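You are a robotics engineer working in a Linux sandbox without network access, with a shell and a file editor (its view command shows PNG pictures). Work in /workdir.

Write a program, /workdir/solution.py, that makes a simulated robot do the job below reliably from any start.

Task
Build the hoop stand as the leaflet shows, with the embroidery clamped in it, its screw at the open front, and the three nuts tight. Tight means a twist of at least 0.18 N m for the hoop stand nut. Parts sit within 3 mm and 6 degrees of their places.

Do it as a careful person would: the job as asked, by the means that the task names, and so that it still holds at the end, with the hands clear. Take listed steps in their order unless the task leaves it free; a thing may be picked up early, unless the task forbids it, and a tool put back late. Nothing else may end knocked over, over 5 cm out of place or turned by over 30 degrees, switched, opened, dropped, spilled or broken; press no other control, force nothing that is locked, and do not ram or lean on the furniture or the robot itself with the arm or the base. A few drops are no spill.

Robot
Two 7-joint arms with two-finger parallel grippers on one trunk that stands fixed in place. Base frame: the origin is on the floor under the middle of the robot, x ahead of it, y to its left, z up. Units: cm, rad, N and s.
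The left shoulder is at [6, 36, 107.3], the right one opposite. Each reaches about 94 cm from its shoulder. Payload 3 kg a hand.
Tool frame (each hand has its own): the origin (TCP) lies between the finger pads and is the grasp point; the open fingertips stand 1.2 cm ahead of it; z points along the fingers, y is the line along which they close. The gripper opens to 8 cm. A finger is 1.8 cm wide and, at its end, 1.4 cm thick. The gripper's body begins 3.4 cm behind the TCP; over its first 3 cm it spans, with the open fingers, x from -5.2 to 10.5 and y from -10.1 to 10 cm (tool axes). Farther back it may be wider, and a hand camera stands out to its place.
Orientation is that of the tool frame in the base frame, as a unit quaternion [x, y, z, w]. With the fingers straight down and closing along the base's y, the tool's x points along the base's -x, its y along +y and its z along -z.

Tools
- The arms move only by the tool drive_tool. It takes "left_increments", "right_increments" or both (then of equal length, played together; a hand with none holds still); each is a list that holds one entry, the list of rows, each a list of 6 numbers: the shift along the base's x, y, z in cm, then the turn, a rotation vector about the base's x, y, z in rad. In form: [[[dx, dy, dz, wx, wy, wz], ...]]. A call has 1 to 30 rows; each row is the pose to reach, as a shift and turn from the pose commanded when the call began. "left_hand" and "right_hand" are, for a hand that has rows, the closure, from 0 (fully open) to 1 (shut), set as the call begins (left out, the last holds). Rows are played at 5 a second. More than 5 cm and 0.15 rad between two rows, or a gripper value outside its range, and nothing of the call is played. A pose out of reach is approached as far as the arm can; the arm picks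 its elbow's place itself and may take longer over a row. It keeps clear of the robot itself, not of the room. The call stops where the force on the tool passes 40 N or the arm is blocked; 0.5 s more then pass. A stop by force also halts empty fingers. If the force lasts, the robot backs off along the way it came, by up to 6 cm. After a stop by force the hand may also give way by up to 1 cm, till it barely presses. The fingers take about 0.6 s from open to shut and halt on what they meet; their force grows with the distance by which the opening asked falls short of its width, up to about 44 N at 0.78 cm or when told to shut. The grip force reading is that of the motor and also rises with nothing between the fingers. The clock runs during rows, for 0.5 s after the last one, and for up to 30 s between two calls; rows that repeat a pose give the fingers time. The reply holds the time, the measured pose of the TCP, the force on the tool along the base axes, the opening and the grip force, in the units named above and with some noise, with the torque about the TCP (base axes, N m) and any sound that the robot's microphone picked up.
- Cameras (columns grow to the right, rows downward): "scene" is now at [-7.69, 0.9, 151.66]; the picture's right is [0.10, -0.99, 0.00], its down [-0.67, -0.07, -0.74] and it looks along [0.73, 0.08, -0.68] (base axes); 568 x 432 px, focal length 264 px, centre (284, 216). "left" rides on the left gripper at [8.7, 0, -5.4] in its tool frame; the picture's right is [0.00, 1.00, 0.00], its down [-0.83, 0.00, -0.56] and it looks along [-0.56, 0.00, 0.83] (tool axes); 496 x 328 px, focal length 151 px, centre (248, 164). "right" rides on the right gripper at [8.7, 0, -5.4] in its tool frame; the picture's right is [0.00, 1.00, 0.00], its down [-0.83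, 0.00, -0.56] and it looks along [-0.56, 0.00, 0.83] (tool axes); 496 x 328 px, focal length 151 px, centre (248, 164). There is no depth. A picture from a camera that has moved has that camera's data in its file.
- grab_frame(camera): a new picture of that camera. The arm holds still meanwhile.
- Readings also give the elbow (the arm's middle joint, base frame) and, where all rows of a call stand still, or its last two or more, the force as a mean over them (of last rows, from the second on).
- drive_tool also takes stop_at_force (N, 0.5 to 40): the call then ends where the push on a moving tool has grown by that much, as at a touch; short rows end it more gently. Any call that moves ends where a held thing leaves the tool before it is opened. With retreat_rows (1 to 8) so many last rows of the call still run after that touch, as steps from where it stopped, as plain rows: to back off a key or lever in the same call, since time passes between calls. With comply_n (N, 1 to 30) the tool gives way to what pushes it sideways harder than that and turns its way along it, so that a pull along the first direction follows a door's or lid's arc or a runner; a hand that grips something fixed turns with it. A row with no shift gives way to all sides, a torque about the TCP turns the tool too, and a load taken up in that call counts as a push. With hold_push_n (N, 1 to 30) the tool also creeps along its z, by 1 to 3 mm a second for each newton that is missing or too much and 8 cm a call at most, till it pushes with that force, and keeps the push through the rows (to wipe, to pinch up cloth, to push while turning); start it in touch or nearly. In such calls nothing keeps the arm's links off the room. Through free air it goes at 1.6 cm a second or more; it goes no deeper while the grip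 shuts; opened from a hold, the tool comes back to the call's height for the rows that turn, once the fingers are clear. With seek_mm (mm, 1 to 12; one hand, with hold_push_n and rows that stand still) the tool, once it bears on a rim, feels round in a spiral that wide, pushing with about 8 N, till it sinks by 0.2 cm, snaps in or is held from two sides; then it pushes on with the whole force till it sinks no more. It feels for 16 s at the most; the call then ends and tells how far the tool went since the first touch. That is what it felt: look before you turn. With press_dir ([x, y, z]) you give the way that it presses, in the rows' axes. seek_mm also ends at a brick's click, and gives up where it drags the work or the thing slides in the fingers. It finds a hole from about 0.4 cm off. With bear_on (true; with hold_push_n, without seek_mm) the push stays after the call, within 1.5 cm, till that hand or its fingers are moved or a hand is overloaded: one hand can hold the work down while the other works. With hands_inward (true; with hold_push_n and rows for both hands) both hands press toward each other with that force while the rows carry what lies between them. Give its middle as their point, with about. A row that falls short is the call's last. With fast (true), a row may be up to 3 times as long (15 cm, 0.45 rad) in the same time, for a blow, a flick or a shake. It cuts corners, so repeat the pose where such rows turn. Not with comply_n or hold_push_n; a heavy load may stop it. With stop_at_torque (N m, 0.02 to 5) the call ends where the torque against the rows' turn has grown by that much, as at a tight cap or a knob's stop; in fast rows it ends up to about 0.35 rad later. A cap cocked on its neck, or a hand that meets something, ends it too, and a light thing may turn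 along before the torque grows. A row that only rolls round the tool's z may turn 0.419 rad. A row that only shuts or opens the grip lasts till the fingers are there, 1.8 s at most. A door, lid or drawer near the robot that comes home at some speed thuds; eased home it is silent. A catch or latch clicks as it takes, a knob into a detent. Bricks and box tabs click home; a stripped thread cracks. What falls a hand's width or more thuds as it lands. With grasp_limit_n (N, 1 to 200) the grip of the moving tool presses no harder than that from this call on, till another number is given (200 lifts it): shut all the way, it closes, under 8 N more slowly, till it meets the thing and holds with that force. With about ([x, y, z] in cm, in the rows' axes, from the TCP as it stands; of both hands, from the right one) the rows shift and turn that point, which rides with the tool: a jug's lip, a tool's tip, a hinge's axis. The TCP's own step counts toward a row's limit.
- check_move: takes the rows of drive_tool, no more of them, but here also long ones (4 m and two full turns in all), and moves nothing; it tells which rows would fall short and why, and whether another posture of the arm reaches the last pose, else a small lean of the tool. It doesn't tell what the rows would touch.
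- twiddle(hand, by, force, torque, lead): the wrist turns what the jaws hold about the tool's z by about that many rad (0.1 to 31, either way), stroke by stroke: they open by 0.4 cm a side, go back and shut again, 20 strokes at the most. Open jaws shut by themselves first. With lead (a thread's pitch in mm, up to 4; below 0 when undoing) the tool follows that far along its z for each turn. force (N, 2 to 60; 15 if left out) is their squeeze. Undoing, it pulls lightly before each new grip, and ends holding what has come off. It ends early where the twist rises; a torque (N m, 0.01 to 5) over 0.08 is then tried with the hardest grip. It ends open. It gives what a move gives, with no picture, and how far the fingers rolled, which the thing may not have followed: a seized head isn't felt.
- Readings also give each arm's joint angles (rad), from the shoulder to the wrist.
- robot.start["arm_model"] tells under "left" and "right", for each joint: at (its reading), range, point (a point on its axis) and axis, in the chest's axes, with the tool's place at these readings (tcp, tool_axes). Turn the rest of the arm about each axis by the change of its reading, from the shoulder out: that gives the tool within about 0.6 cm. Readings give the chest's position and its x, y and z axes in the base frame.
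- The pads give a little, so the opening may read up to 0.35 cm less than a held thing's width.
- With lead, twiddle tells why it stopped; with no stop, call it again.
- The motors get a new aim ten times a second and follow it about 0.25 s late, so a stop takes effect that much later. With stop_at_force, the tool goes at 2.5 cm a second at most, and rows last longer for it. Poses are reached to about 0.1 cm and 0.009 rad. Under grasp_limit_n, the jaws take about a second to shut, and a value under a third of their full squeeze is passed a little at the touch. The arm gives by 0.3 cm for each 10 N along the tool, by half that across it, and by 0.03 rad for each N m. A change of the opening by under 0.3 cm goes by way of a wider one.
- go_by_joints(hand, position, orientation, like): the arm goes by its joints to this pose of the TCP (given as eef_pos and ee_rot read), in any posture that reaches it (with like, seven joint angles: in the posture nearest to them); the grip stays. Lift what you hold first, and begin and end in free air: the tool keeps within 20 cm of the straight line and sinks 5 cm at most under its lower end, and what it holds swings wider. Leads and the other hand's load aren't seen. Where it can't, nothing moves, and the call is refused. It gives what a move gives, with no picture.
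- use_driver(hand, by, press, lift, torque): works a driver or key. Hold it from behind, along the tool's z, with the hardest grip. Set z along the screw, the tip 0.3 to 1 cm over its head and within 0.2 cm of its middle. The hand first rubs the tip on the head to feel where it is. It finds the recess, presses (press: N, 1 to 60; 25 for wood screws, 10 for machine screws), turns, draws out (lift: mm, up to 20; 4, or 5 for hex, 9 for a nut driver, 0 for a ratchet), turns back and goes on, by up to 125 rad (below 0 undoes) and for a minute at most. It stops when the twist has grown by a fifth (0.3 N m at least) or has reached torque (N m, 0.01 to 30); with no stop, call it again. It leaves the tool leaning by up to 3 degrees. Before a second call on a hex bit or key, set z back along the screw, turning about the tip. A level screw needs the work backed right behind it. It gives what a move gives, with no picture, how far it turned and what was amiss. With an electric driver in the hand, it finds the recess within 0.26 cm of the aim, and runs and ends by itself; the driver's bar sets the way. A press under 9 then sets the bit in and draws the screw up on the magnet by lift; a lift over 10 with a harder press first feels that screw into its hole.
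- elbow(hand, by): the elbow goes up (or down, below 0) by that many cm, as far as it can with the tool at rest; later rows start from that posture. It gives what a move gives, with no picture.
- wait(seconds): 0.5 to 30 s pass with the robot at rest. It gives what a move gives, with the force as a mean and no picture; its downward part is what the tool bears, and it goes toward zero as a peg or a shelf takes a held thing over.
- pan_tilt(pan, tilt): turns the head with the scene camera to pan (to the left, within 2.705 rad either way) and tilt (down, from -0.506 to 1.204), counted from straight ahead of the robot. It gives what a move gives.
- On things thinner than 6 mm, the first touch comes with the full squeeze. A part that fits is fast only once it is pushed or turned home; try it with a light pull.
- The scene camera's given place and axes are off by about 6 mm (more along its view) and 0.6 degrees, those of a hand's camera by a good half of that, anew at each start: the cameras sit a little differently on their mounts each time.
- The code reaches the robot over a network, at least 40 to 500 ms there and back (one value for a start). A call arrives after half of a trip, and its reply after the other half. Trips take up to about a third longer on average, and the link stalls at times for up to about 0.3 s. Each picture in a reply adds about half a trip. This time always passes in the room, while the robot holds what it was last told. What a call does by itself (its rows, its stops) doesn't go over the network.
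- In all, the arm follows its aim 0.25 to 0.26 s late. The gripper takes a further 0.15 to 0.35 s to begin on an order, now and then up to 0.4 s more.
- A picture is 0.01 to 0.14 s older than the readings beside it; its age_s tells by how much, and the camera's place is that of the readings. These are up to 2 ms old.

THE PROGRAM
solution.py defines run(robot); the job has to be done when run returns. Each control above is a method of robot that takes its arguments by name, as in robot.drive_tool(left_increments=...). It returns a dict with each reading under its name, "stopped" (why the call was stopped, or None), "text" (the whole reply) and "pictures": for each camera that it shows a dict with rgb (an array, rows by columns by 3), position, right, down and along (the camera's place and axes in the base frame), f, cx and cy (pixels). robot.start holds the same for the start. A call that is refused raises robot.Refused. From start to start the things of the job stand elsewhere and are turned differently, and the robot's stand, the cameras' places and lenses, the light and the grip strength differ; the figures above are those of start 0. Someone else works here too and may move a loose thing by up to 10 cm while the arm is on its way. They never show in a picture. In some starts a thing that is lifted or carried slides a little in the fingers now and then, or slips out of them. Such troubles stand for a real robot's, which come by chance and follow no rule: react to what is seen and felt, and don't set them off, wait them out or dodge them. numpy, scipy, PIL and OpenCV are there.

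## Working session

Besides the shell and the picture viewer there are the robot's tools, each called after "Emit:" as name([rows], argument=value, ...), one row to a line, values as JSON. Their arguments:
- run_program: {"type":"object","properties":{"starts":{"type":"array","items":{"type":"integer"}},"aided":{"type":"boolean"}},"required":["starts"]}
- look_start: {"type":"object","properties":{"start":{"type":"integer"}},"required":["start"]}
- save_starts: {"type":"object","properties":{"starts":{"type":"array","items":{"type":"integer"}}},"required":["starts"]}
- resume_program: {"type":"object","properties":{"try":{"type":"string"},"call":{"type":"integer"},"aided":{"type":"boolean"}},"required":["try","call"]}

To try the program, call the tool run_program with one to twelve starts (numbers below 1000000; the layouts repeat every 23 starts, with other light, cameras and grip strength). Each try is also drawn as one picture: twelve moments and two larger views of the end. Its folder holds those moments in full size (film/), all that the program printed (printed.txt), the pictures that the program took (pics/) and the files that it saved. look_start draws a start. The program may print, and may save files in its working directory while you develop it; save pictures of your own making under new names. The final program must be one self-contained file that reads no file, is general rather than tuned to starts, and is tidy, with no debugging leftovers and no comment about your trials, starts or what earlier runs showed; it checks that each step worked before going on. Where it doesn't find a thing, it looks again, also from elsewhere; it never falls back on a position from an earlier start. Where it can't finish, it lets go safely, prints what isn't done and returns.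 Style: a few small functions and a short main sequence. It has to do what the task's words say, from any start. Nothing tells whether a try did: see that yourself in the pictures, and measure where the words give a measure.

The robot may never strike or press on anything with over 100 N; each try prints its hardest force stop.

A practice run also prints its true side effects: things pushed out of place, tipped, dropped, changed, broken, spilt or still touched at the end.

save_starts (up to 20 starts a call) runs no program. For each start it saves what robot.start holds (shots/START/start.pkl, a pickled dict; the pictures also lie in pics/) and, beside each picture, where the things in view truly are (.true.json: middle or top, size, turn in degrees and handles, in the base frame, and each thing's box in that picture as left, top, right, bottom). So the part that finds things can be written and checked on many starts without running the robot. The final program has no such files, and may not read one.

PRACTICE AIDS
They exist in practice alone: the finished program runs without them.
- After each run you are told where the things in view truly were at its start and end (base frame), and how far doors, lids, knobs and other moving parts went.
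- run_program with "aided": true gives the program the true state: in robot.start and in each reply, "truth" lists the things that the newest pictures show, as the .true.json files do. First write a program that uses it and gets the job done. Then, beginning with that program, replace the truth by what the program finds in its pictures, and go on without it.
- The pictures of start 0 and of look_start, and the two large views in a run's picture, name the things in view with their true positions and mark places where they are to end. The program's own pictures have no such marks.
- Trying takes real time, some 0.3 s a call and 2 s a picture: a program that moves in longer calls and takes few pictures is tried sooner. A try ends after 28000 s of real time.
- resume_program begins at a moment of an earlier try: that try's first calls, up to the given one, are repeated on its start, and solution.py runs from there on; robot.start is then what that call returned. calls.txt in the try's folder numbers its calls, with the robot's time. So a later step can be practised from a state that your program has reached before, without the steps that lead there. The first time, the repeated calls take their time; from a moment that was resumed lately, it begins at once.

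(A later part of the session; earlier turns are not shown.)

```bash
cd /workdir; cat src/e_plan.py
```

```text
# ---------------------------------------------------------------- planning

TILTS = 0.15 * np.arange(-10, 11)
TURNS = np.radians(np.arange(0, 360, 15))


@functools.cache
def hand_shape(opening):
    """Points on the gripper, and how much a distance counts at each. The fingertips may come closest."""
    fingers = [(x, side * (opening / 2 + y), z) for side in (-1, 1) for x in (-0.9, 0, 0.9)
               for z, *across in ((0.7, 0, 0.7, 1.4), (-0.7, 0, 1.5), (-2.1, 0.5, 2.3)) for y in across]
    body = list(itertools.product((-2.2, -0.7, 0.7, 2.2), np.linspace(-10.3, 10.3, 16), (-3.5,)))
    body += itertools.product((-2.4, 2.4), np.linspace(-10.3, 10.3, 14), (-5.5, -7.5, -9.5))
    body += itertools.product((-4.4, 0, 4.4), (-3, -1, 1, 3), (-11.3, -14))
    body += itertools.product((-2.4, 2.4), (-9.3, -7, -5, 5, 7, 9.3), (-12, -15))
    body += itertools.product((-5.2, -3.7), (-1.5, 0, 1.5), (-4.8, -8))
    body += [(x, y, z) for x, z in ((7.7, -5.8), (9.5, -4.5), (10.3, -5.6), (10.9, -6.8), (9.5, -8.2), (6, -8), (4, -9))
             for y in (-1.3, 0, 1.3)]
    return np.array(fingers + body), np.array([1.0] * len(fingers) + [0.6] * len(body))


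def ease(arm, poses, opening, things):
    """How easily the arm takes these poses among the things: 1 with room to spare, below 0 not at all."""
    spare, joints = arm.posture(poses)
    rating = np.minimum(spare / 3, 1)
    within = rating > 0
    points, worth = hand_shape(round(opening, 1))
    room = np.minimum((gap(moved(poses[within], points), things) * worth).min(-1),
                      (gap(joints[within], things, far=8).min(-1) - 5.2) / 2)
    rating[within] = np.minimum(rating[within], (room - 0.3) / 0.5)
    return rating


def route(arm, start, goal, things, opening, load=None):
    """The corners of a free way up, across and down to the goal, or None. load: points that the tool carries."""
    def is_free(corners, room):
        poses = np.array(arm.between(corners, 1.2, 0.1))
        points, _ = hand_shape(round(opening, 1))
        points = points if load is None else np.concatenate([points, load])
        return ease(arm, poses, opening, things).min() > 0 and gap(moved(poses, points), things).min() > room

    def drawn_in(where):
        out = (where[:3, 3] - arm.shoulder) * (1, 1, 0)
        return pose(*out * (min(64 / norm(out), 1) - 1)) @ where

    for detour in (False, True):
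        for height in np.arange(min(start[2, 3], goal[2, 3]), 116, 2.0):
            up, over = (raised(end, max(height - end[2, 3], 0)) for end in (start, goal))
            across = [up, drawn_in(up), drawn_in(over), over] if detour else [up, over]
            if is_free(across, 2.0 if load is None else 2.4) and is_free([start, up], 0.2) and is_free([over, goal], 0.2):
                return across + [goal]
    return None


def grasps(kind):
    """The tool's poses in a part's frame, by side of the part, tilt and turn."""
    if kind.width == kind.height:   # it is taken by its two ends
        return pose(z=kind.height / 2, yaw=TURNS, roll=np.pi / 2) @ pose(np.array([0, -0.6, 0.6])[:, None, None])
    sides = np.array([-1, 1] if kind.offset else [0])[:, None, None]
    tilts = TILTS[(TILTS < 0.2) | (not kind.offset), None]  # the camera must stay above a wide part
    heights = kind.tips + 1.2 * np.cos(tilts) + 0.9 * np.abs(np.sin(tilts))
    return pose(yaw=TURNS) @ tool(0, sides * kind.offset, heights, 0, tilts)


def other_handles(kind):
    """The kind with grips that serve only to shift a lying part: a leg by its shaft, others by their ends."""
    if kind is LEG:
        return [replace(kind, width=2.0, tips=tips, homes=()) for tips in (4.5, 1.5, 7.0)]
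    return [replace(kind, tips=kind.height / 2 - 1.2, homes=()), replace(kind, width=kind.height, homes=())]


def grasp_at(kind, where, grasp):
    """The tool's pose for a grasp, raised where the fingertips would meet what the part lies on."""
    hand = where @ grasp
    if lies(where):
        return raised(hand, np.maximum(0.6, np.abs(hand[..., 2, :3]) @ (0.9, 0, 1.2) + 0.05 - thickness(kind)))
    on_peg = abs(where[2, 3] - PEG) < 0.1
    return raised(hand, 0 if on_peg else max(0.2 - kind.tips, 0))


def ready(poses):
    """Where the hand looks from before it closes in, and where it draws back to."""
    return raised(poses, 2.2) @ pose(z=-4)


def opening_for(kind):
    return kind.width + 1.8


def ease_at_part(arm, poses, kind, where, things):
    """How easily the open hand gets to these poses at a part and away again."""
    things = things + [Thing(kind, where)]
    rating = np.where((np.abs(poses[..., 2, 1]) < 0.2) & (poses[..., 2, 2] < -0.45), 1.0, -1.0)
    for stop in (poses, ready(poses), raised(poses, 2.2)):
        left = rating > 0
        if left.any():
            rating[left] = np.minimum(rating[left], ease(arm, stop[left], opening_for(kind), things))
    return rating


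def merit(arm, poses, kind, where, things):
    """Like ease_at_part, but lower for a leaning hand and a twisted wrist, and -inf where it cannot be done."""
    rating = ease_at_part(arm, poses, kind, where, things)
    for shunned in arm.shunned:
        rating[is_near(poses, shunned, 9, 0.3)] = 0
    lean, twist = np.arccos(np.clip(-poses[..., 2, 2], -1, 1)), np.abs(arm.turn(poses) - arm.side * np.pi / 4)
    return np.where(rating > 0, np.sqrt(np.abs(rating)) - 0.15 * lean - 0.03 * twist, -np.inf)


def alike(kind):
    """The steps of TURNS after which a part looks the same."""
    return np.arange(0, len(TURNS), len(TURNS) // kind.folds if kind.folds else 1)


def hover(kind, target):
    return raised(target, kind.entry + 2.6)


def plan_grasp(arms, part, things):
    """The best grasp of a part where it is: its merit, the arm and the grasp."""
    local = grasps(part.kind).reshape(-1, 4, 4)
    tools = grasp_at(part.kind, part.pose, local)
    merits = np.array([merit(arm, tools, part.kind, part.pose, without(things, part)) for arm in arms])
    hand, best = np.unravel_index(merits.argmax(), merits.shape)
    return merits.max(), arms[hand], local[best]


def plan_move(arms, part, goal, things, least=0.0):
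    """An arm, the part's pose and a grasp with which it can be taken from there to the goal, or None."""
    kind, local, others, options = part.kind, grasps(part.kind), without(things, part), []
    either_end = lies(part.pose) and kind.rolls and not kind.folds
    ends = grasp_at(kind, goal, local) if lies(goal) else raised(goal @ local, kind.drop)
    for arm in arms:
        puts = merit(arm, ends, kind, goal, others)
        puts = np.array([np.roll(puts, -step, -1) for step in alike(kind)])
        for where in [part.pose] + [part.pose @ pose(z=kind.height, pitch=np.pi)] * int(either_end):
            total = merit(arm, grasp_at(kind, where, local), kind, where, others) + puts.max(0)
            options += [(total[at], arm, where, local[at], TURNS[alike(kind)[puts.argmax(0)[at]]])
                        for at in map(tuple, np.argwhere(total > least))]
    for _, arm, where, grasp, turn in sorted(options, key=lambda option: -option[0])[:12]:
        take = grasp_at(kind, where, grasp)
        load = moved(inv(take) @ where, hull(kind))
        put = goal @ pose(yaw=turn) @ inv(where) @ take
        way = route(arm, ready(take), hover(kind, put), others, kind.width, load)
        if way and route(arm, arm.pose, ready(take), things, opening_for(kind)):
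            DBG('plan', arm, take, put, _)
            return arm, where, grasp
    return None


def plan_put(arm, goal, things):
    """The goal turned so that the arm can set its load there as it holds it."""
    kind = arm.load.kind
    goals = goal @ pose(yaw=TURNS[alike(kind)])
    for lift in (kind.drop, 0.8):
        merits = merit(arm, raised(goals @ inv(arm.hold), lift), kind, goal, things)
        if merits.max() > -np.inf:
            return goals[merits.argmax()]
    raise Setback(f"the place for the {kind.name} is out of reach")


def fixtures(board):
    return Thing(Kind("fixtures", 1, BOARD.body[2:]), board.pose)


def free_spots(part, goal, things, lying=False):
    """Free places on the felt where a part can wait on its way to the goal, the best first."""
    kind = part.kind
    size = kind.height / 2 if lying else kind.radius
    points = level_grid(things[0].pose, (15 - size, 37.5 - size), 1.0).reshape(-1, 3)
    yaws = heading(goal[:3, 0]) + np.radians([0, 60, -60, 105, -105, 180] if kind.offset or lying else [0])
    spots = pose(*points.T, yaws[:, None]).reshape(-1, 4, 4) @ (on_side(kind) if lying else pose())
    room = gap(moved(spots, hull(kind)), [fixtures(things[0])] + without(things[1:], part)).min(-1)
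    worth = room - 0.03 * distance(spots, part.pose) - 0.06 * distance(spots, goal) - 0.05 * spots[:, 0, 3]
    chosen = []
    for spot in spots[room > 0.9][np.argsort(-worth[room > 0.9])]:
        if all(distance(spot, other) > 3.5 or spot[:3, 1] @ other[:3, 1] < 0.9 for other in chosen):
            chosen.append(spot)
            if len(chosen) == 30:
                break
    return chosen


def remoteness(arms, points):
    return np.min([norm((points - arm.shoulder)[..., :2], axis=-1) for arm in arms], 0)


def side_grips(arms, base, way, things):
    """Poses of both shut hands beside the base from which they can go along the way, or None."""
    quarters = round(heading(base.pose[:3, 0]) / (np.pi / 2))
    frame, half = base.pose @ pose(yaw=-quarters * np.pi / 2), (8.9 if quarters % 2 else 11)
    lifts = [way[end] + UP * height for end in (0, -1) for height in (2, 4, 6, 8)]
    stops = pose(*np.array([*way[[0, len(way) // 2, -1]], *lifts]).T)[:, None]
    for along in (-5.5, -7, -3, 0):
        hands = []
        for arm in arms:
            tools = np.concatenate([frame @ tool(along, arm.side * (half + out), 1.9, yaw, TILTS[6:-6])
                                    for yaw, out in ((0, 2.3), (-arm.side * np.pi / 2, 1.8), (np.pi, 2.3))])
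            rating = ease(arm, stops @ tools, 0, things).min(0)
            if rating.max() > 0:
                hands.append(tools[np.argmax((rating > 0) * (rating - tools[:, 2, 2]))])
        if len(hands) == 2:
            return hands
    return None


def plan_slide(arms, base, holes, things):
    """How to slide the base so that these holes, and less urgently the legs' holes, are within easy reach.

    Returns the cost, the shift, the two hands' poses and the points that all this sweeps over.
    """
    shifts = level_grid(pose(-7), (10, 14), 0.5).reshape(-1, 3)
    now, later = (remoteness(arms, moved(base.pose, np.array([(*at, 0) for at in group])) + shifts[:, None]).max(1)
                  for group in (holes, MORTISES))
    costs = np.maximum(now, 84) + np.maximum(now, 87) + 0.5 * np.maximum(later, 84)
    costs += np.abs(shifts) @ (0.05, 0.2, 0) + 2 * shifts.any(1)
    apart = [fixtures(things[0])] + [thing for thing in without(things[1:], base) if thing.slot is None]
    rim = moved(base.pose, hull(BASE))
    needed = np.minimum(gap(rim, apart) - 0.05, 0.7)
    for index in np.argsort(costs):
        way = np.linspace(0, 1, int(norm(shifts[index]) / 1.5) + 2)[:, None] * shifts[index]
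        if not way.any():
            return costs[index], None, None, None
        hands = (gap(rim + way[:, None], apart) >= needed).all() and side_grips(arms, base, way, things)
        if hands:
            swept = np.concatenate([rim, *moved(np.array(hands), hand_shape(0)[0])]) + way[:, None]
            return costs[index], shifts[index], hands, swept.reshape(-1, 3)


def screwed(hand, angle):
    """The pose of a hand that has turned a nut on by this angle."""
    return pose(*hand[:3, 3] - UP * LEAD * angle, -angle) @ pose(*-hand[:3, 3]) @ hand


def plan_strokes(arms, nut, things):
    """The arm, its grasp of a nut where a stroke begins, and the angle of a stroke."""
    where, options = pose(*nut.pose[:2, 3], FELT + NUT_HOME), []
    for arm in arms:
        local = grasps(NUT)[0]
        ratings = ease_at_part(arm, where @ local, NUT, where, without(things, nut))
        for tilt, first, count in itertools.product(range(len(TILTS)), range(len(TURNS)), range(2, 11)):
            least = ratings[tilt, first - np.arange(count + 1)].min()
            if least > 0:
                facing = np.cos(TURNS[first] - count * TURNS[1] / 2)
                worth = np.log(count) + np.log(least + 0.2) - 1.5 * abs(TILTS[tilt]) + 0.05 * facing
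                options.append((worth, arm, local[tilt, first], count * TURNS[1]))
    if not options:
        raise Setback("a nut is out of reach")
    return max(options, key=lambda option: option[0])[1:]
```

```bash
cd /workdir; cat src/f_job.py
```

```text
# ---------------------------------------------------------------- the job

# Where the hands look at the board from: ahead of its middle, out to their side, yaw outwards, tilt.
LOOKOUTS = [(-12, 33, 0, -0.2), (-6, 22, 1.2, 0.1), (-8, 8, -0.3, 0), (-6, 20, -1.7, 0),
            (-1, 8, -3.1, -0.5), (-1, 30, -2.9, -0.4), (-10, 24, -2.6, -0.2)]

# Where a part is tried till it goes in: evenly spread, ever farther out.
PROBES = [pose(yaw=2.4 * k) @ pose(0.08 * np.sqrt(k), yaw=-2.4 * k) for k in (0, 2, 3, 4, 0, *range(5, 36))]


def run_down(arm, nut, start, angle):
    """A quick stroke on a loose nut. Tells whether the nut has met its disc."""
    nut.twist = SNUG if arm.move(screwed(start, angle), stop_at_torque=SNUG) else 0.0
    nut.slot = raised(nut.slot, max(-LEAD * angle, NUT_HOME - nut.slot[2, 3]))
    DBG('stroke', arm, angle, nut.twist)
    return nut.twist > 0


def draw_tight(arm, nut, start, angle):
    """A stroke in steps so small that the twist lasts till it is read. Tells whether the nut is tight."""
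    felt = [0.0, 0.0]
    for turned in np.arange(0.03, angle, 0.03):
        arm.drive([screwed(start, turned)])
        felt.append(arm.twist)
        nut.twist = max(nut.twist, np.mean(felt[-3:]))
        DBG('stroke', arm, turned, 0)
        if np.mean(felt[-3:]) > TIGHT:
            return True
    return False


class Bench:
    """Knows where things are and takes the hands safely among them."""

    def __init__(self, robot):
        self.robot = robot
        self.arms = [Arm(robot, "left"), Arm(robot, "right")]
        self.things = []    # all that is known and in no hand, the board first
        self.base = None

    def loose(self, *kinds):
        return [thing for thing in self.things if thing.kind in kinds and thing.slot is None]

    def built(self, *kinds):
        return [thing for thing in self.things if thing.kind in kinds and thing.slot is not None]

    def open_steps(self):
        return [(kind, slot) for kind, slot in STEPS
                if not any(distance(part.slot, slot) < 1 for part in self.built(kind))]

    def carrier(self):
        """The arm that has a part in its fingers, if there is one."""
        for arm in self.arms:
            if arm.load and not -0.45 < arm.width - arm.load.kind.width < 0.5:
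                arm.load = None
        return next((arm for arm in self.arms if arm.load), None)

    def check_grip(self, arm):
        if arm.load and self.carrier() is not arm:
            raise Setback("a part has slipped out of the fingers")

    def follow_base(self):
        for part in self.built(*KINDS):
            part.pose = self.base.pose @ part.slot

    def go(self, arm, goal, opening=None):
        """Takes the hand to the goal through free air."""
        load = moved(arm.hold, hull(arm.load.kind)) if arm.load else None
        for start in (arm.aim, raised(arm.aim, 2), raised(arm.aim, 5)):
            way = route(arm, start, goal, self.things, arm.width if opening is None else opening, load)
            if way:
                stopped = arm.move(start, *way, step=2.0 if arm.load else 3.0, mind_elbow=True, opening=opening)
                self.check_grip(arm)
                if not stopped and distance(arm.pose, goal) < 1:
                    return
                break
        arm.shunned.append(goal)
        raise Setback(f"the {arm.name} hand did not get through")

    def travel(self, arm, goal, opening=None):
        """Like go, after sending the other hand to its rest."""
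        other, = without(self.arms, arm)
        if distance(other.pose, other.rest) > 3:
            self.go(other, other.rest)
        if opening or not is_near(arm.aim, goal):
            self.go(arm, goal, opening)

    def look_round(self, arm):
        views = []
        for x, y, yaw, tilt in LOOKOUTS:
            lookout = self.things[0].pose @ tool(x, y * arm.side, 20, yaw * arm.side, tilt)
            while arm.posture(lookout)[0] < 1.5 and lookout[0, 3] > 60:
                lookout = pose(-1) @ lookout
            with contextlib.suppress(Setback):
                self.travel(arm, lookout, 8)
            views.append(arm.look())
        if self.base is None:
            arm.mount = calibrate(views, self.things[0].pose)
        return views

    def survey(self):
        """Looks at the board from all sides and finds the base and every loose part."""
        if self.base is None:
            for arm in self.arms:
                arm.move(raised(arm.pose, max(0, 102 - arm.pose[2, 3])), arm.rest, opening=8)
            self.things = [find_board([arm.look() for arm in self.arms])]
        views = [view for arm in self.arms for view in self.look_round(arm)]
        if self.base is None:
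            self.things = [find_board(views)]
        self.find_base(views)
        known = [self.things[0], self.base] + self.built(*KINDS)
        due = [(kind, slot) for kind, slot in self.open_steps() if kind is self.open_steps()[0][0]]
        for kind in KINDS[1:]:
            count, hints = kind.count - len(self.built(kind)), [part.pose for part in self.loose(kind)]
            goals = [self.base.pose @ slot for same, slot in due if same is kind]
            hints += [hint for goal in goals if any(distance(goal, last) < 3 for last in hints)
                      for hint in askew(kind, goal)] or goals
            known += find(kind, count, views, known, hints) if count else []
        self.things = known
        for step in due:
            self.adopt(*step)
        DBG('things', self)

    def find_base(self, views):
        """Finds the base, by the hoop on it if that hides too much of it."""
        board, riders = self.things[:1], self.built(*KINDS)
        bases = find(BASE, 1, views, board, [part.pose for part in self.loose(BASE)], riders)
        for part in [] if bases else self.built(HOOP):
            hints = [hoop.pose @ inv(part.slot) for hoop in find(HOOP, 1, views, board, [])]
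            bases = find(BASE, 1, views, board, [pose(*hint[:2, 3], FELT, heading(hint[:3, 0])) for hint in hints], riders)
        if not bases:
            raise Setback("the base is not in sight")
        self.base = bases[0]
        self.follow_base()

    def adopt(self, kind, slot):
        """Counts a loose part as built in if it sits in this place."""
        goal = self.base.pose @ slot
        for part in self.loose(kind):
            turn = heading(part.pose[:3, 0]) - heading(goal[:3, 0])
            twisted = kind.folds and abs(wrapped(turn, 2 * np.pi / kind.folds)) > kind.play / 4
            if distance(part.pose, goal) < kind.play and part.pose[2, 2] > 0.995 and not twisted:
                part.slot = slot @ pose(yaw=turn * (kind.folds > 1))

    def look(self, arm):
        """A new view, in which nothing may be missing."""
        view = arm.look()
        for part in self.things[1:]:
            if is_gone(part, view):
                raise Setback(f"the {part.kind.name} is not where it was")
        return view

    def sees_base(self, arm):
        things = self.things + ([Thing(arm.load.kind, arm.pose @ arm.hold)] if arm.load else [])
        seen = track(self.base, [self.look(arm)], things, search=0.6, needed=0.5)
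        self.follow_base()
        return seen

    def sees_stand(self, arm):
        """Whether the stand is still there. Once its top hides the base, this does not correct its pose."""
        if not self.built(RING):
            return self.sees_base(arm)
        view = self.look(arm)
        return any(track(replace(part), [view], without(self.things, part), needed=0.3)
                   for part in [self.base] + self.built(HOOP))

    def check_stand(self, arm):
        """Corrects the stand's pose from a view from in front of it."""
        x, y = self.base.pose[:2, 3]
        self.travel(arm, tool(x - 15, y + 6 * arm.side, 102 if arm.load else 98))
        if not self.sees_base(arm):
            raise Setback("the stand is not where it was")

    def check_seat(self, arm, part, play=0.7):
        """Sees that a part is in its place on the stand."""
        seen = track(part, [arm.look()], self.things, needed=0.6 if part.kind in (LEG, DISC, NUT) else 0.5)
        DBG('placed', part, self.base.pose @ part.slot, self)
        if not seen or not is_near(part.pose, self.base.pose @ part.slot, play, play / 4):
            part.slot = None
            raise Setback(f"the {part.kind.name} is not in its place")


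class Hands(Bench):
    """Takes, carries and sets down parts."""

    def close_in(self, arm, kind, target):
        """Lowers the open hand onto a part and grips it. Returns the target in the hand's frame."""
        if arm.move(raised(target, 2.2), step=1.0) or arm.meets_something(raised(target, 0.3)):
            arm.move(raised(arm.pose, 3))
            raise Setback(f"the hand met something over the {kind.name}")
        return self.pinch(arm, kind, target)

    def pinch(self, arm, kind, target):
        arm.move(target, step=0.15, stop_at_force=6)
        error = inv(arm.pose) @ target
        arm.grip(0)
        if not -0.45 < arm.width - kind.width < 0.3:
            self.let_go(arm, kind)
            raise Setback(f"the fingers missed the {kind.name}")
        return pose(error[0, 3], 0, error[2, 3], pitch=error[0, 2])

    def let_go(self, arm, kind):
        arm.grip(max(opening_for(kind), arm.width + 1))
        arm.move(raised(arm.aim, 2.2), ready(arm.aim), step=1.0)

    def take(self, part, arm, where, grasp):
        kind, part.pose = part.kind, where
        self.travel(arm, ready(grasp_at(kind, where, grasp)), opening_for(kind))
        if not track(part, [self.look(arm)], self.things) or distance(part.pose, where) > 0.7:
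            raise Setback(f"the {kind.name} is not where it was")
        target = grasp_at(kind, part.pose, grasp)
        arm.hold = self.close_in(arm, kind, target) @ inv(target) @ part.pose
        arm.load = part
        self.things.remove(part)
        DBG('held', arm, 'gripped')
        threaded = kind.entry if kind.homes or part.pose[2, 3] > FELT + 1.8 else 0
        if threaded and kind.offset:    # it would jam if it were lifted askew
            arm.move(pose(*part.pose[:3, 3] + UP, heading(part.pose[:3, 0])) @ inv(arm.hold), step=0.3, turn=0.03)
        arm.move(raised(arm.aim, 2.2 + threaded), raised(ready(arm.aim), threaded), step=0.7)
        DBG('held', arm, 'lifted')
        self.check_grip(arm)

    def check_hold(self, arm):
        """Sees how a long or wide part sits in the fingers now. Of a small one they hide too much."""
        view = self.look(arm)
        if arm.load.kind in (PIN, LEG, RING, HOOP):
            arm.hold = seen_hold(arm, view, self.things)

    def lower(self, arm, target, height=-0.6, force=6):
        """Lowers the hand to this height over the target or till it touches. Tells the height that it got to."""
        arm.move(raised(target, height), step=0.15, stop_at_force=force)
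        self.check_grip(arm)
        DBG('down', arm, target @ arm.hold, self)
        return arm.pose[2, 3] - target[2, 3]

    def start_nut(self, arm, goal):
        """Presses a nut onto its stud. The thread has taken it where it sinks deeper than beside the middle."""
        target, heights = goal @ inv(arm.hold), []
        for spot in [target @ pose(y=0.45)] + [probe @ target for probe in PROBES[::2]]:
            arm.move(raised(spot, 0.8), step=0.5)
            heights.append(self.lower(arm, spot))
            if heights[-1] < max(min(heights[0], 0.8), 0.13) - 0.07 and len(heights) > 1:
                return
            arm.move(raised(arm.aim, 0.6), step=0.5)
        arm.move(hover(NUT, target), step=0.5)
        raise Setback("the nut does not go onto its stud")

    def slides_in(self, arm, target):
        """Lowers the load into its place as far as it goes. Tells whether it has gone in."""
        kind, axis = arm.load.kind, arm.hold[:3, 2]
        if kind.offset:     # a wide part that is held up on one side tips in the fingers
            height = self.lower(arm, target, kind.entry - 0.9)
            self.check_hold(arm)
            if height > kind.entry - 0.6 or norm(arm.hold[:3, 2] - axis) > 0.035:
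                return False
        height, last = kind.entry, np.inf
        while kind.drop + 0.3 < height < last - 0.2:
            height, last = self.lower(arm, target, kind.drop or -0.6), height
        return height < kind.entry - 0.6

    def insert(self, arm, goal):
        """Feels for the hole round the goal and slides the load in."""
        kind = arm.load.kind
        for count, probe in enumerate(PROBES):
            over = hover(kind, probe @ goal) if count < 3 else raised(probe @ goal, kind.entry + 0.5)
            arm.move(over @ inv(arm.hold), step=0.5)
            DBG('over', arm, goal, self)
            if self.slides_in(arm, probe @ goal @ inv(arm.hold)):
                return
            early = (arm.pose @ arm.hold)[2, 3] - goal[2, 3] - kind.entry
            arm.move(over @ inv(arm.hold), step=0.5)
            if kind.offset:
                self.check_hold(arm)
            elif early > 0.3:   # the part has slid down in the fingers
                arm.hold = arm.hold @ pose(z=-early)
        arm.move(hover(kind, goal @ inv(arm.hold)), step=0.5)
        raise Setback(f"the {kind.name} does not go into its place")

    def release(self, arm, goal):
        part, where = arm.load, arm.pose @ arm.hold
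        part.pose, arm.load = pose(*where[:2, 3] - goal[:2, 3]) @ goal, None
        self.things.append(part)
        self.let_go(arm, part.kind)
        return part

    def set_down(self, arm, spot, into_hole):
        goal = plan_put(arm, spot, self.things)
        self.travel(arm, hover(arm.load.kind, goal @ inv(arm.hold)))
        self.check_hold(arm)
        if into_hole and not lies(spot):
            self.insert(arm, goal)
        else:
            self.lower(arm, goal @ inv(arm.hold), force=3)
        self.release(arm, goal)

    def empty_hands(self):
        """Sets a part that is still held back where it was taken from, or else on the felt."""
        arm = self.carrier()
        for spot in [arm.load.pose] + free_spots(arm.load, arm.pose, self.things) if arm else []:
            try:
                return self.set_down(arm, spot, spot is arm.load.pose and bool(arm.load.kind.homes))
            except Setback:
                if not self.carrier():
                    return None
        if arm:
            raise Setback(f"the {arm.load.kind.name} cannot be set down")

    def build_in(self, arm, slot):
        """Sets the load into its place on the base and checks that it sits there."""
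        kind, goal = arm.load.kind, plan_put(arm, self.base.pose @ slot, self.things)
        slot = inv(self.base.pose) @ goal
        self.travel(arm, hover(kind, goal @ inv(arm.hold)))
        if not self.sees_stand(arm):
            self.check_stand(arm)
        self.travel(arm, hover(kind, self.base.pose @ slot @ inv(arm.hold)))
        self.check_hold(arm)
        (self.start_nut if kind is NUT else self.insert)(arm, self.base.pose @ slot)
        part = self.release(arm, self.base.pose @ slot)
        part.slot = slot
        self.check_seat(arm, part)
        if self.built(RING):
            self.check_stand(arm)
        if kind is HOOP:
            self.check_seat(arm, part, kind.play)

    def park(self, part, goal, suits):
        """Moves a part to a place to wait that suits: a free hole for a pin or leg, else the felt."""
        if plan_grasp(self.arms, part, self.things)[0] == -np.inf:
            return False
        spots = [self.base.pose @ slot for kind, slot in self.open_steps() if kind is part.kind and kind.homes]
        if part.kind in KINDS and not part.kind.homes:
            spots += free_spots(part, goal, self.things)
        if lies(part.pose):
            spots += free_spots(part, goal, self.things, lying=True)
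        for least, spot in itertools.product((1.4, 0), spots):
            plan = plan_move(self.arms, part, spot, self.things, least)
            if plan and suits(Thing(part.kind, spot)):
                self.take(part, *plan)
                self.set_down(plan[0], spot, bool(part.kind.homes))
                return True
        return False

    def slide_base(self, shift, grips):
        """Slides the base between both hands."""
        for arm in self.arms:
            self.go(arm, arm.rest, 0)
        for arm, grip in zip(self.arms, grips):
            self.go(arm, raised(self.base.pose @ grip, 7))
        for arm, grip in zip(self.arms, grips):
            if not self.sees_base(arm):
                raise Setback("the base is not where it was")
            if arm.meets_something(raised(self.base.pose @ grip, 3)) or arm.meets_something(self.base.pose @ grip):
                arm.move(raised(arm.pose, 4))
                raise Setback("the hand met something beside the base")
        left, right = self.arms
        between = left.pose[:3, 3] - right.pose[:3, 3]
        slack = 0.7 * between / norm(between)   # the right hand takes this up as the hands close in
        steps = pose(*(np.clip(np.linspace(-0.3, 1.2, 30), 0, 1)[:, None] * (shift - slack)).T)
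        reply = self.robot.drive_tool(**left.rows(steps @ left.pose), **right.rows(steps @ right.pose),
                                      hands_inward=True, hold_push_n=12, about=(between / 2).tolist())
        self.base.pose = pose(*shift) @ self.base.pose
        self.follow_base()
        for arm in self.arms:
            arm.read(reply)
            arm.aim = arm.pose
            away = pose(*slack * arm.side) @ arm.pose
            arm.move(away, raised(away, 9), step=1.0)
        if not track(self.base, [arm.look() for arm in self.arms], self.things, search=2.0):
            raise Setback("the base did not come along")
        self.follow_base()


class Job(Hands):
    """The leaflet's steps."""

    def draw_base_near(self, holes):
        """Brings these holes of the base within easy reach, after clearing its way."""
        small = (PURPLE, BLUE, NUT)
        choices = [(0, ()), (0.7, small), (8, (*small, RING, HOOP))]    # the bother of clearing these kinds away
        for _ in range(7):
            farthest = remoteness(self.arms, moved(self.base.pose, np.array([(*at, 0) for at in holes]))).max()
            if farthest < (90.5 if self.built(LEG) else 86):
                return
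            plans = [plan_slide(self.arms, self.base, holes, without(self.things, *self.loose(*kinds)))
                     for _, kinds in choices]
            best = np.argmin([plan[0] + bother for plan, (bother, _) in zip(plans, choices)])
            (_, shift, hands, swept), (_, kinds) = plans[best], choices[best]
            DBG('slide', np.array([plan[0] for plan in plans]), shift)
            if shift is None:
                return
            if not kinds:
                return self.slide_base(shift, inv(self.base.pose) @ hands)
            part = min(self.loose(*kinds), key=lambda part: gap(swept, [part]).min())
            if not self.park(part, self.base.pose, lambda there: gap(swept, [there]).min() > 1.5):
                del choices[best]

    def clear_front(self):
        """Moves the discs and nuts that the stand will keep the hands from once it is up."""
        top = [Thing(kind, self.base.pose @ slot) for kind, slot in STEPS if kind in (LEG, RING, HOOP)]
        for part in self.loose(DISC, NUT):
            def in_the_open(there):
                return plan_move(self.arms, there, raised(there.pose, 15), without(self.things, part) + top, 1.45)

            if not in_the_open(part):
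                self.park(part, part.pose, lambda there: distance(there.pose, top[-1].pose) > 21 and in_the_open(there))

    def fetch(self, kind, goal):
        """Takes a loose part so that it can go to the goal, by way of another place where that is needed."""
        for fallen, least in itertools.product((True, False), (0.9, 0.9, 0.0, 0.0)):
            parts = [part for part in self.loose(kind) if lies(part.pose) == fallen]
            parts.sort(key=lambda part: distance(part.pose, goal))
            for part in parts:
                plan = plan_move(self.arms, part, goal, self.things, least)
                if plan:
                    self.take(part, *plan)
                    return plan[0]
            any(self.bring_nearer(part, goal, least + 0.1) for part in parts)
        raise Setback(f"no {kind.name} is in sight and within reach")

    def bring_nearer(self, part, goal, least):
        """Moves a part to where it can be taken to the goal from. Tells whether there was a way."""
        kind, others = part.kind, without(self.things, part)
        try:
            for part.kind in [kind] + (other_handles(kind) if lies(part.pose) else []):
                if self.park(part, goal, lambda there: plan_move(self.arms, Thing(kind, there.pose), goal, others, least)):
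                    return True
        finally:
            part.kind = part.kind if self.carrier() else kind
        return False

    def add_next_part(self):
        kind = self.open_steps()[0][0]
        if not self.carrier():
            self.draw_base_near(PIN_HOLES if kind in (PIN, PURPLE, BLUE) else MORTISES)
            if kind in (LEG, RING):
                self.clear_front()
        slot = max((slot for same, slot in self.open_steps() if same is kind),
                   key=lambda slot: remoteness(self.arms[kind is PIN:], (self.base.pose @ slot)[:3, 3]))
        DBG('step', kind, slot, self)
        self.build_in(self.carrier() or self.fetch(kind, self.base.pose @ slot), slot)

    def screw(self, nut, stroke, total):
        """Turns a nut clockwise by at most this angle, with a new grip for each stroke, till a stroke is the last."""
        arm, grasp, angle = plan_strokes(self.arms, nut, self.things)
        DBG('strokes', arm.name, arm.coordinates(pose(*nut.pose[:3, 3]) @ grasp), angle)
        self.check_stand(arm)
        self.travel(arm, ready(pose(*nut.pose[:3, 3]) @ grasp), opening_for(NUT))
        self.look(arm)
        for count in range(int(total / angle) + 1):
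            start = pose(*(self.base.pose @ nut.slot)[:3, 3]) @ grasp
            if count:
                arm.grip(opening_for(NUT))
                arm.move(start, turn=0.3, fast=True)
            (self.pinch if count else self.close_in)(arm, NUT, start)
            if stroke(arm, nut, start, angle):
                return self.let_go(arm, NUT)
        self.let_go(arm, NUT)
        nut.twist = 0.0
        raise Setback("a nut does not get tight")

    def clamp_hoop(self):
        """Runs all nuts down on the hoop, draws them tight, and then goes over them once more."""
        nuts = self.built(NUT)
        DBG('step', HOOP, np.eye(4), self)
        for nut in nuts:
            if not nut.twist:
                self.screw(nut, run_down, total=55)
        DBG('step', NUT, np.eye(4), self)
        for nut in nuts[::-1] * 2:
            self.screw(nut, draw_tight, total=2.5)

    def finish(self):
        """Sets down what is still held, takes the hands away and tells what is not done."""
        for step in [self.empty_hands] + [functools.partial(self.go, arm, arm.rest) for arm in self.arms]:
            try:
                step()
            except (Setback, self.robot.Refused) as setback:
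                print("At the end:", setback)
        undone = [f"a {kind.name} is not built in" for kind, _ in self.open_steps()]
        undone += ["a nut is not tight" for nut in self.built(NUT) if nut.twist < TIGHT]
        print("Not done: " + "; ".join(undone) if undone else "The hoop stand is built and its nuts are tight.")
        DBG('end', self)


def run(robot):
    job, stuck = Job(robot), []
    while len(stuck) < 20 and stuck.count(len(job.open_steps())) < 5:
        try:
            job.empty_hands()
            job.survey()
            while job.open_steps():
                job.add_next_part()
            job.clamp_hoop()
            break
        except (Setback, robot.Refused) as setback:
            print("Looking again:", setback)
            stuck.append(len(job.open_steps()))
    job.finish()
```

```bash
cd /workdir; cat ed.py lg.sh dev_rec.py dev_log.py; cat t15.py t13.py t18.py; cat rec.py
```

```text
A,B,C,D,P,J=['/workdir/src/'+f+'.py' for f in ('a_model','b_arm','c_view','d_find','e_plan','f_job')]
def sub(f,a,b):
    s=open(f).read(); assert s.count(a)==1,(f,a,s.count(a)); open(f,'w').write(s.replace(a,b))
def between(f,a,b,new):
    s=open(f).read(); i=s.index(a); j=s.index(b,i) if b else len(s); open(f,'w').write(s[:i]+new+s[j:])
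#!/bin/bash
# lg.sh run start [from to]: compact log
f=runs/$(printf %03d $1)_start$2/log.txt
python3 - $f ${3:-0} ${4:-99999} <<'P'
import sys,re
L=open(sys.argv[1]).read().split('\n'); a,b=int(sys.argv[2]),int(sys.argv[3]); n=0
sv={l[:4] for l in L if ' things ' in l}
for l in L:
    if l[:4].strip().isdigit(): n=int(l[:4])
    if not a<=n<=b or ' elbow left' in l or ' elbow right' in l or ' guess ' in l or ' end ' in l: continue
    if l[:4] in sv and ' track ' in l: continue
    if ' things ' in l: l=l[:28]
    print(l[:175].replace('-0.00','0').replace('0.00','0').replace(' 0.',' .').replace('-0.','-.').replace('(0.','(.').replace('[0.','[.').replace('  ',' '))
P


import pickle as _pickle
class Recorder:
    def __init__(s, robot):
        s._r = robot; s.start = robot.start; s.Refused = robot.Refused; s.n = 0; s.st = ''; s.tag = ''; s.last = robot.start; s.truth = robot.start.get('truth', [])
        s.f = open('rec.pkl', 'wb'); s.k = 0; s.g = open('notes.pkl', 'wb'); s.seen = set()
    def note(s, d): _pickle.dump(d, s.g); s.g.flush()
    def __getattr__(s, name):
        fn = getattr(s._r, name)
        def call(**kw):
            s.n += 1
            if s.last['t'] > 3800 or s.n > 2400: raise TimeoutError('dev cap')
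            r = fn(**kw)
            if 'truth' in r: s.truth = r['truth']
            if 'left_width' in r: s.last = r
            for l in r['text'].split('\n'):
                if ('sound' in l or 'heard' in l or 'hardest' in l or 'stops so far' in l) and (l not in s.seen or 'so far' not in l): s.seen.add(l); print('%4d NOTE' % s.n, l[:160])
            if r.get('stopped') and name == 'drive_tool' and 'as was asked' not in r['stopped']: print('%4d STOP' % s.n, str(r['stopped'])[:130])
            if name == 'grab_frame':
                c = kw['camera']
                _pickle.dump(dict(k=s.k, n=s.n, tag=s.tag, cam=c, pic=r['pictures'][c], truth=r.get('truth'), last={k: v for k, v in s.last.items() if k.startswith(c) or k == 't'}), s.f); s.f.flush(); s.k += 1
            return r
        return call


np.set_printoptions(suppress=True, precision=2, linewidth=200)
NAMES={'base':'stand base','pin':'pin','purple reel':'purple','blue reel':'blue','leg':'leg','seat ring':'ring','hoop':'beaded','disc':'disc','nut':'stand nut'}
def true_pose(kind,t):
    y=np.radians(t['yaw']+90); c=np.array(t['centre'],float)
    c[:2]+=np.array([np.cos(y),np.sin(y)])*{'seat ring':-.95,'hoop':.6}.get(kind.name,0)
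    return pose(*c,y)
def err(kind,P,T):
    best=None
    for t in T:
        if NAMES[kind.name] not in t['name']: continue
        Q=true_pose(kind,t); d=moved(P,np.array([[0,0,kind.height/2]]))[0]-Q[:3,3]
        e=np.r_[d,np.degrees(wrapped(heading(P[:2,0])-heading(Q[:2,0]),2*np.pi/kind.folds)) if kind.folds else 0,np.degrees(np.arccos(min(1,P[2,2])))-t['tilt']]
        if best is None or norm(d)<norm(best[:3]): best=e
    return best if best is not None else np.full(5,99.)
REC=[]
def DBGFIT(l): pass
def _f(v): return '['+' '.join('%.2f'%x for x in v)+']'
def _e(kind,P):
    e=err(kind,P,REC[0].truth); return '' if e[0]==99 else 'err(%.2f %.2f %.2f y%.0f t%.0f)'%tuple(e)
def _rel(kind,slot):
    T=REC[0].truth; b=[t for t in T if 'stand base' in t['name']]
    if not b: return ''
    e=err(kind,true_pose(BASE,b[0])@pose(z=-1)@slot,T); return 'TRUE-rel(%.2f %.2f %.2f y%.0f t%.0f)'%tuple(-e)
def DBG(what,*a):
    try: _DBG(what,*a)
    except Exception as e: print('   0 LOGFAIL',what,repr(e)[:100])
def _DBG(what,*a):
    R=REC[0]; h='%4d %5.0fs p%d %s'%(R.n,R.last['t'],R.k-1,what)
    if what in('track','guess'): print(h,a[0].kind.name,_f(a[1][:3,3]),'moved %.2f'%distance(a[0].pose,a[1]),'sup %.2f'%a[2],'lying'*int(lies(a[1])),_e(a[0].kind,a[1]))
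    elif what=='things': print(h,len(a[0].things),'; '.join('%s %s'%(t.kind.name[:4],np.round(t.pose[:3,3],1)) for t in a[0].things if t.slot is None))
    elif what=='plan': print(h,a[0].name,_f(a[0].coordinates(a[1])),_f(a[0].coordinates(a[2])),'%.2f'%a[3])
    elif what=='held':
        if a[1]=='gripped' and R.truth: a[0].look(); R.note(dict(what='grip',k=R.k-1,kind=a[0].load.kind.name,hold=a[0].hold,mount=a[0].mount))
        print(h,a[1],a[0].load.kind.name,'w',a[0].width,_e(a[0].load.kind,a[0].pose@a[0].hold),'elbow',a[0].elbow.round(),'settle',getattr(R,'st','')); R.st=''
    elif what=='hold':
        d=inv(a[0].pose)@a[1]@inv(a[0].hold); k=a[0].load.kind
        print(h,k.name,'sup %.2f -> %.2f'%a[2:4],'shift',_f(d[:3,3]),'rot',_f(np.degrees(Rotation.from_matrix(d[:3,:3]).as_rotvec())),'old',_e(k,a[0].pose@a[0].hold),'new',_e(k,a[1]))
        R.note(dict(what='hold',k=R.k-1,kind=k.name,hold=a[0].hold,mount=a[0].mount))
    elif what in('over','down'): print(h,a[0].load.kind.name,_f((a[0].pose@a[0].hold-a[1])[:3,3]),'f',a[0].force,'w',a[0].width,_rel(a[0].load.kind,inv(a[2].base.pose)@a[1]),getattr(R,'st','')); R.st=''
    elif what=='placed': print(h,a[0].kind.name,'seen',_f((a[0].pose-a[1])[:3,3]),_rel(a[0].kind,inv(a[2].base.pose)@a[1]))
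    elif what=='step': print(h,a[0].name,_f(a[1][:3,3]),'-----------'); R.tag=a[0].name; R.note(dict(what='state',kind='',n=R.n,state=([(t.kind.name,t.pose,t.slot,t.twist) for t in a[2].things],[(m.mount,m.load and (m.load.kind.name,m.load.pose),m.hold) for m in a[2].arms])))
    elif what=='stroke':
        T=R.truth; n=min([t for t in T if 'stand nut' in t['name']],key=lambda t:norm(t['centre']-a[0].pose[:3,3]),default=None)
        print(h,'%.2f'%a[1],_f(a[0].pose[:3,3]),'twist',a[0].twist,'f',a[0].force,'w',a[0].width,n and (n['centre'],n['yaw']),_rel(HOOP,pose(*RING_CENTRE,10.97)),'STOP'*bool(a[2]),getattr(R,'st','')); R.st=''
    elif what=='gone':
        if a[2]>.08 and a[3]<50*a[0].kind.width: print(h,a[0].kind.name,_f(a[1:]))
    elif what=='settle': R.st=getattr(R,'st','')+' %.0f'%(100*norm(a[0]))
    elif what=='end':
        R.grab_frame(camera='scene') if R.truth else 0
        for kind,slot in STEPS: print(h,kind.name,_rel(kind,slot))
        print(h,[l for l in R.last['text'].split('\n') if 'so far' in l])
    else: print(h,*a)
_run=run
def run(robot):
    import sys,traceback
    REC.append(Recorder(robot)); out=sys.stdout; sys.stdout=open('log.txt','w',buffering=1)
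    try: _run(REC[0])
    except Exception: traceback.print_exc(file=sys.stdout)
    finally:
        sys.stdout.close(); sys.stdout=out
        print(''.join(l for l in open('log.txt') if not l[:4].strip().isdigit())[-300:])
Arm.force=property(lambda s:np.array(REC[0].last[s.name+'_ft_force']))
# offline survey from recorded pictures: t15.py run:start last_picture [unbuilt kind]
from t13 import *
exec(open('dev_rec.py').read()+open('dev_log.py').read(),dv.__dict__)
def survey(n,k,statecall=None,prep=None,verbose=('things',)):
    S=load(n); j=state(n,statecall or S[k]['n']-1); V=S[k-13:k+1]
    class R: pass
    R.n=0; R.last={'t':0}; R.k=k; R.truth=alltruth(V); R.note=lambda d:0; dv.REC[:]=[R]
    dv.DBG=lambda w,*a: dv._DBG(w,*a) if w in('guess',) and a[0].kind.name in verbose or w in verbose else 0
    j.look_round=lambda arm:[view(j,s) for s in V if s['cam']==arm.name]
    if prep: prep(j)
    t=time.time()
    try: j.survey()
    except Setback as e: print(e)
    print(n,'time',round(time.time()-t,1),'open',[k.name for k,_ in j.open_steps()][:2],len(j.things)); return j
def released(kind):
    def prep(j):
        for p in j.loose(kind)[:1]+j.built(kind): p.slot=None; p.pose=j.base.pose@[s for k,s in STEPS if k is kind][0]
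    return prep
if __name__=='__main__':
    for n,k,kind in (('29:37',102,RING),('29:25',132,RING)):
        j=survey(n,k,prep=released(kind),verbose=(kind.name,))
        for p in j.loose(kind): print(plan_grasp(j.arms,p,j.things)[0], bool(plan_move(j.arms,p,j.base.pose@STEPS[7][1],j.things)))
    j=survey('29:25',83,verbose=('leg',))
    for n in ('29:23','29:35'): survey(n,len(load(n))-2,verbose=('base','hoop'))
import dv
from t10 import *
from t7 import FR
dv.DBG=lambda *a:0
K={k.name:k for k in KINDS+[BOARD]}
def state(n,call):
    st=[d['state'] for d in notes(n) if d['what']=='state' and d['n']<=call][-1]
    j=Job(FR()); j.things=[Thing(K[t[0]],*t[1:]) for t in st[0]]; j.base=j.things[1]
    for a,(m,l,h) in zip(j.arms,st[1]): a.mount=m
    return j
def view(j,s): return mkview(s,j.arms[s['cam']=='right'].mount)
if __name__=='__main__':
    j=state('29:44',342); P=pose(66.47,-2.04,76.77,.52,-.45)@DOWN; pts,w=hand_shape(4.4)
    for Q in (P,raised(P,1.1),raised(P,2.2),ready(P)):
        for t in j.things[1:]:
            g=gap(moved(Q,pts),[t]); g2=gap(j.arms[0].posture(Q)[1],[t],far=9)
            if g.min()<2 or g2.min()<7: print(t.kind.name,g.min().round(2),pts[g.argmin()],g2.min().round(1),end='; ')
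        print()
    for n in ('29:30','29:44','29:31'):
        S=load(n)
        for l in open(folder(n)+'/log.txt'):
            w=l.split()
            if len(w)>4 and w[3]=='over' and w[4] in('disc','nut','hoop','seat'):
                s=S[int(w[2][1:])]
                if s.get('d'): continue
                s['d']=1; j=state(n,s['n']); v=view(j,s); o=''
                for t in [j.base]+j.built(RING,HOOP):
                    P,sup=fit(t,[v],without(j.things,t),(.3,.3,.01,.05,0,0),pose(*middle(t)),.3); o+=' %s %.2f %.2f'%(t.kind.name[:4],sup,distance(P,t.pose))
                print(n,w[4],o)
# colours along the lying pin and on the base in start 116
from t13 import *
S=load('32:116'); j=state('32:116',348)
P=pose(82.7,-1.8,77.29,np.radians(25))
for s in S[73:87]:
    v=view(j,s); pts=moved(P,np.c_[np.linspace(-2,2,9),np.zeros(9),np.zeros(9)]); out=s['cam']
    for q in (pts,pts+[0,-5,-.29]):
        px=v.pixels(q)[None]; r,g,b=np.median(np.log(sample(cv2.GaussianBlur(v.even,(0,0),.6),px)[0]+1e-6),0)
        out+='  rg %.2f bg %.2f g %.2f raw %s brass %.2f glare %.2f pale %.2f |'%(r-g,b-g,g,np.median(sample(v.rgb,px)[0],0).round(),*[sample(v.share(c),px).mean() for c in('brass','glare','pale wood')])
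    th=Thing(PIN,pose(82.7,-1.8,77,np.radians(25))@on_side(PIN))
    print(out,'%.2f'%v.grain(pts[4]),'sup %.2f'%fit(th,[v],j.things,(.3,.3,.01,.05,0,0),pose(*middle(th)),.4)[1])
import pickle,sys,glob
import numpy as np
from PIL import Image, ImageDraw
def folder(n): return glob.glob('/workdir/runs/%03d_start%s'%(int(str(n).split(':')[0]),(str(n).split(':')+['*'])[1]))[0]
def load(n):
    out=[]
    with open(folder(n)+'/rec.pkl','rb') as f:
        while True:
            try: out.append(pickle.load(f))
            except EOFError: return out
def sheet(ims,nc=4,name='/workdir/pics/a.png',labels=None):
    ims=[Image.fromarray(i) if isinstance(i,np.ndarray) else i for i in ims]
    w,h=max(i.size[0] for i in ims),max(i.size[1] for i in ims); nc=min(nc,len(ims))
    M=Image.new('RGB',(w*nc,h*((len(ims)+nc-1)//nc))); d=ImageDraw.Draw(M)
    for i,im in enumerate(ims):
        M.paste(im,(w*(i%nc),h*(i//nc)))
        if labels: d.text((w*(i%nc)+2,h*(i//nc)+2),str(labels[i]),fill='yellow')
    M.save(name)
if __name__=='__main__':
    S=load(sys.argv[1]); ks=eval('np.r_[%s]'%sys.argv[2]); z=float(sys.argv[3]) if len(sys.argv)>3 else 1; nc=int(sys.argv[4]) if len(sys.argv)>4 else 3
    sheet([Image.fromarray(S[k]['pic']['rgb']).rotate(180).resize((int(496*z),int(328*z)),Image.LANCZOS) for k in ks],nc,labels=[f"{k} n{S[k]['n']} {S[k]['cam']} {S[k]['tag']}" for k in ks])
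```

```bash
cd /workdir; cp -r src old/src32; ls runs | tail -14; for s in 115 116 117 118 119 122 123 125 127 129 130 132; do echo "== $s: $(grep -v '^ *[0-9]' runs/032_start$s/log.txt | sort | uniq -c | tr -s ' ' | sed 's/Looking again: //' | cut -c1-90 | tr '\n' ';')"; done
```

```text
030_start66
031_start57
032_start115
032_start116
032_start117
032_start118
032_start119
032_start122
032_start123
032_start125
032_start127
032_start129
032_start130
032_start132
== 115:  5 a nut does not get tight; 1 Not done: a nut is not tight; a nut is not tight;
== 116:  1 a part has slipped out of the fingers; 5 no pin is in sight and within reach; 1 the pin is not in its place; 1 the stand is not where it was; 1 Not done: a pin is not built in; a purple reel is not built in; a blue reel is not buil;
== 117:  1 the base is not where it was; 1 The hoop stand is built and its nuts are tight.;
== 118:  3 the pin is not where it was; 1 The hoop stand is built and its nuts are tight.;
== 119:  1 The hoop stand is built and its nuts are tight.;
== 122:  1 The hoop stand is built and its nuts are tight.;
== 123:  5 a nut does not get tight; 1 the hoop is not where it was; 1 Not done: a nut is not tight;
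== 125:  1 The hoop stand is built and its nuts are tight.;
== 127:  5 the hoop is not where it was; 1 Not done: a hoop is not built in; a disc is not built in; a disc is not built in; a dis;
== 129:  2 a part has slipped out of the fingers; 3 the nut does not go onto its stud; 1 the nut is not in its place; 1 the pin is not in its place; 1 Not done: a nut is not built in; a nut is not built in; a nut is not tight;
== 130:  5 the disc is not where it was; 1 the stand is not where it was; 1 Not done: a disc is not built in; a nut is not built in; a nut is not built in; a nut i;
== 132:  1 The hoop stand is built and its nuts are tight.;
```

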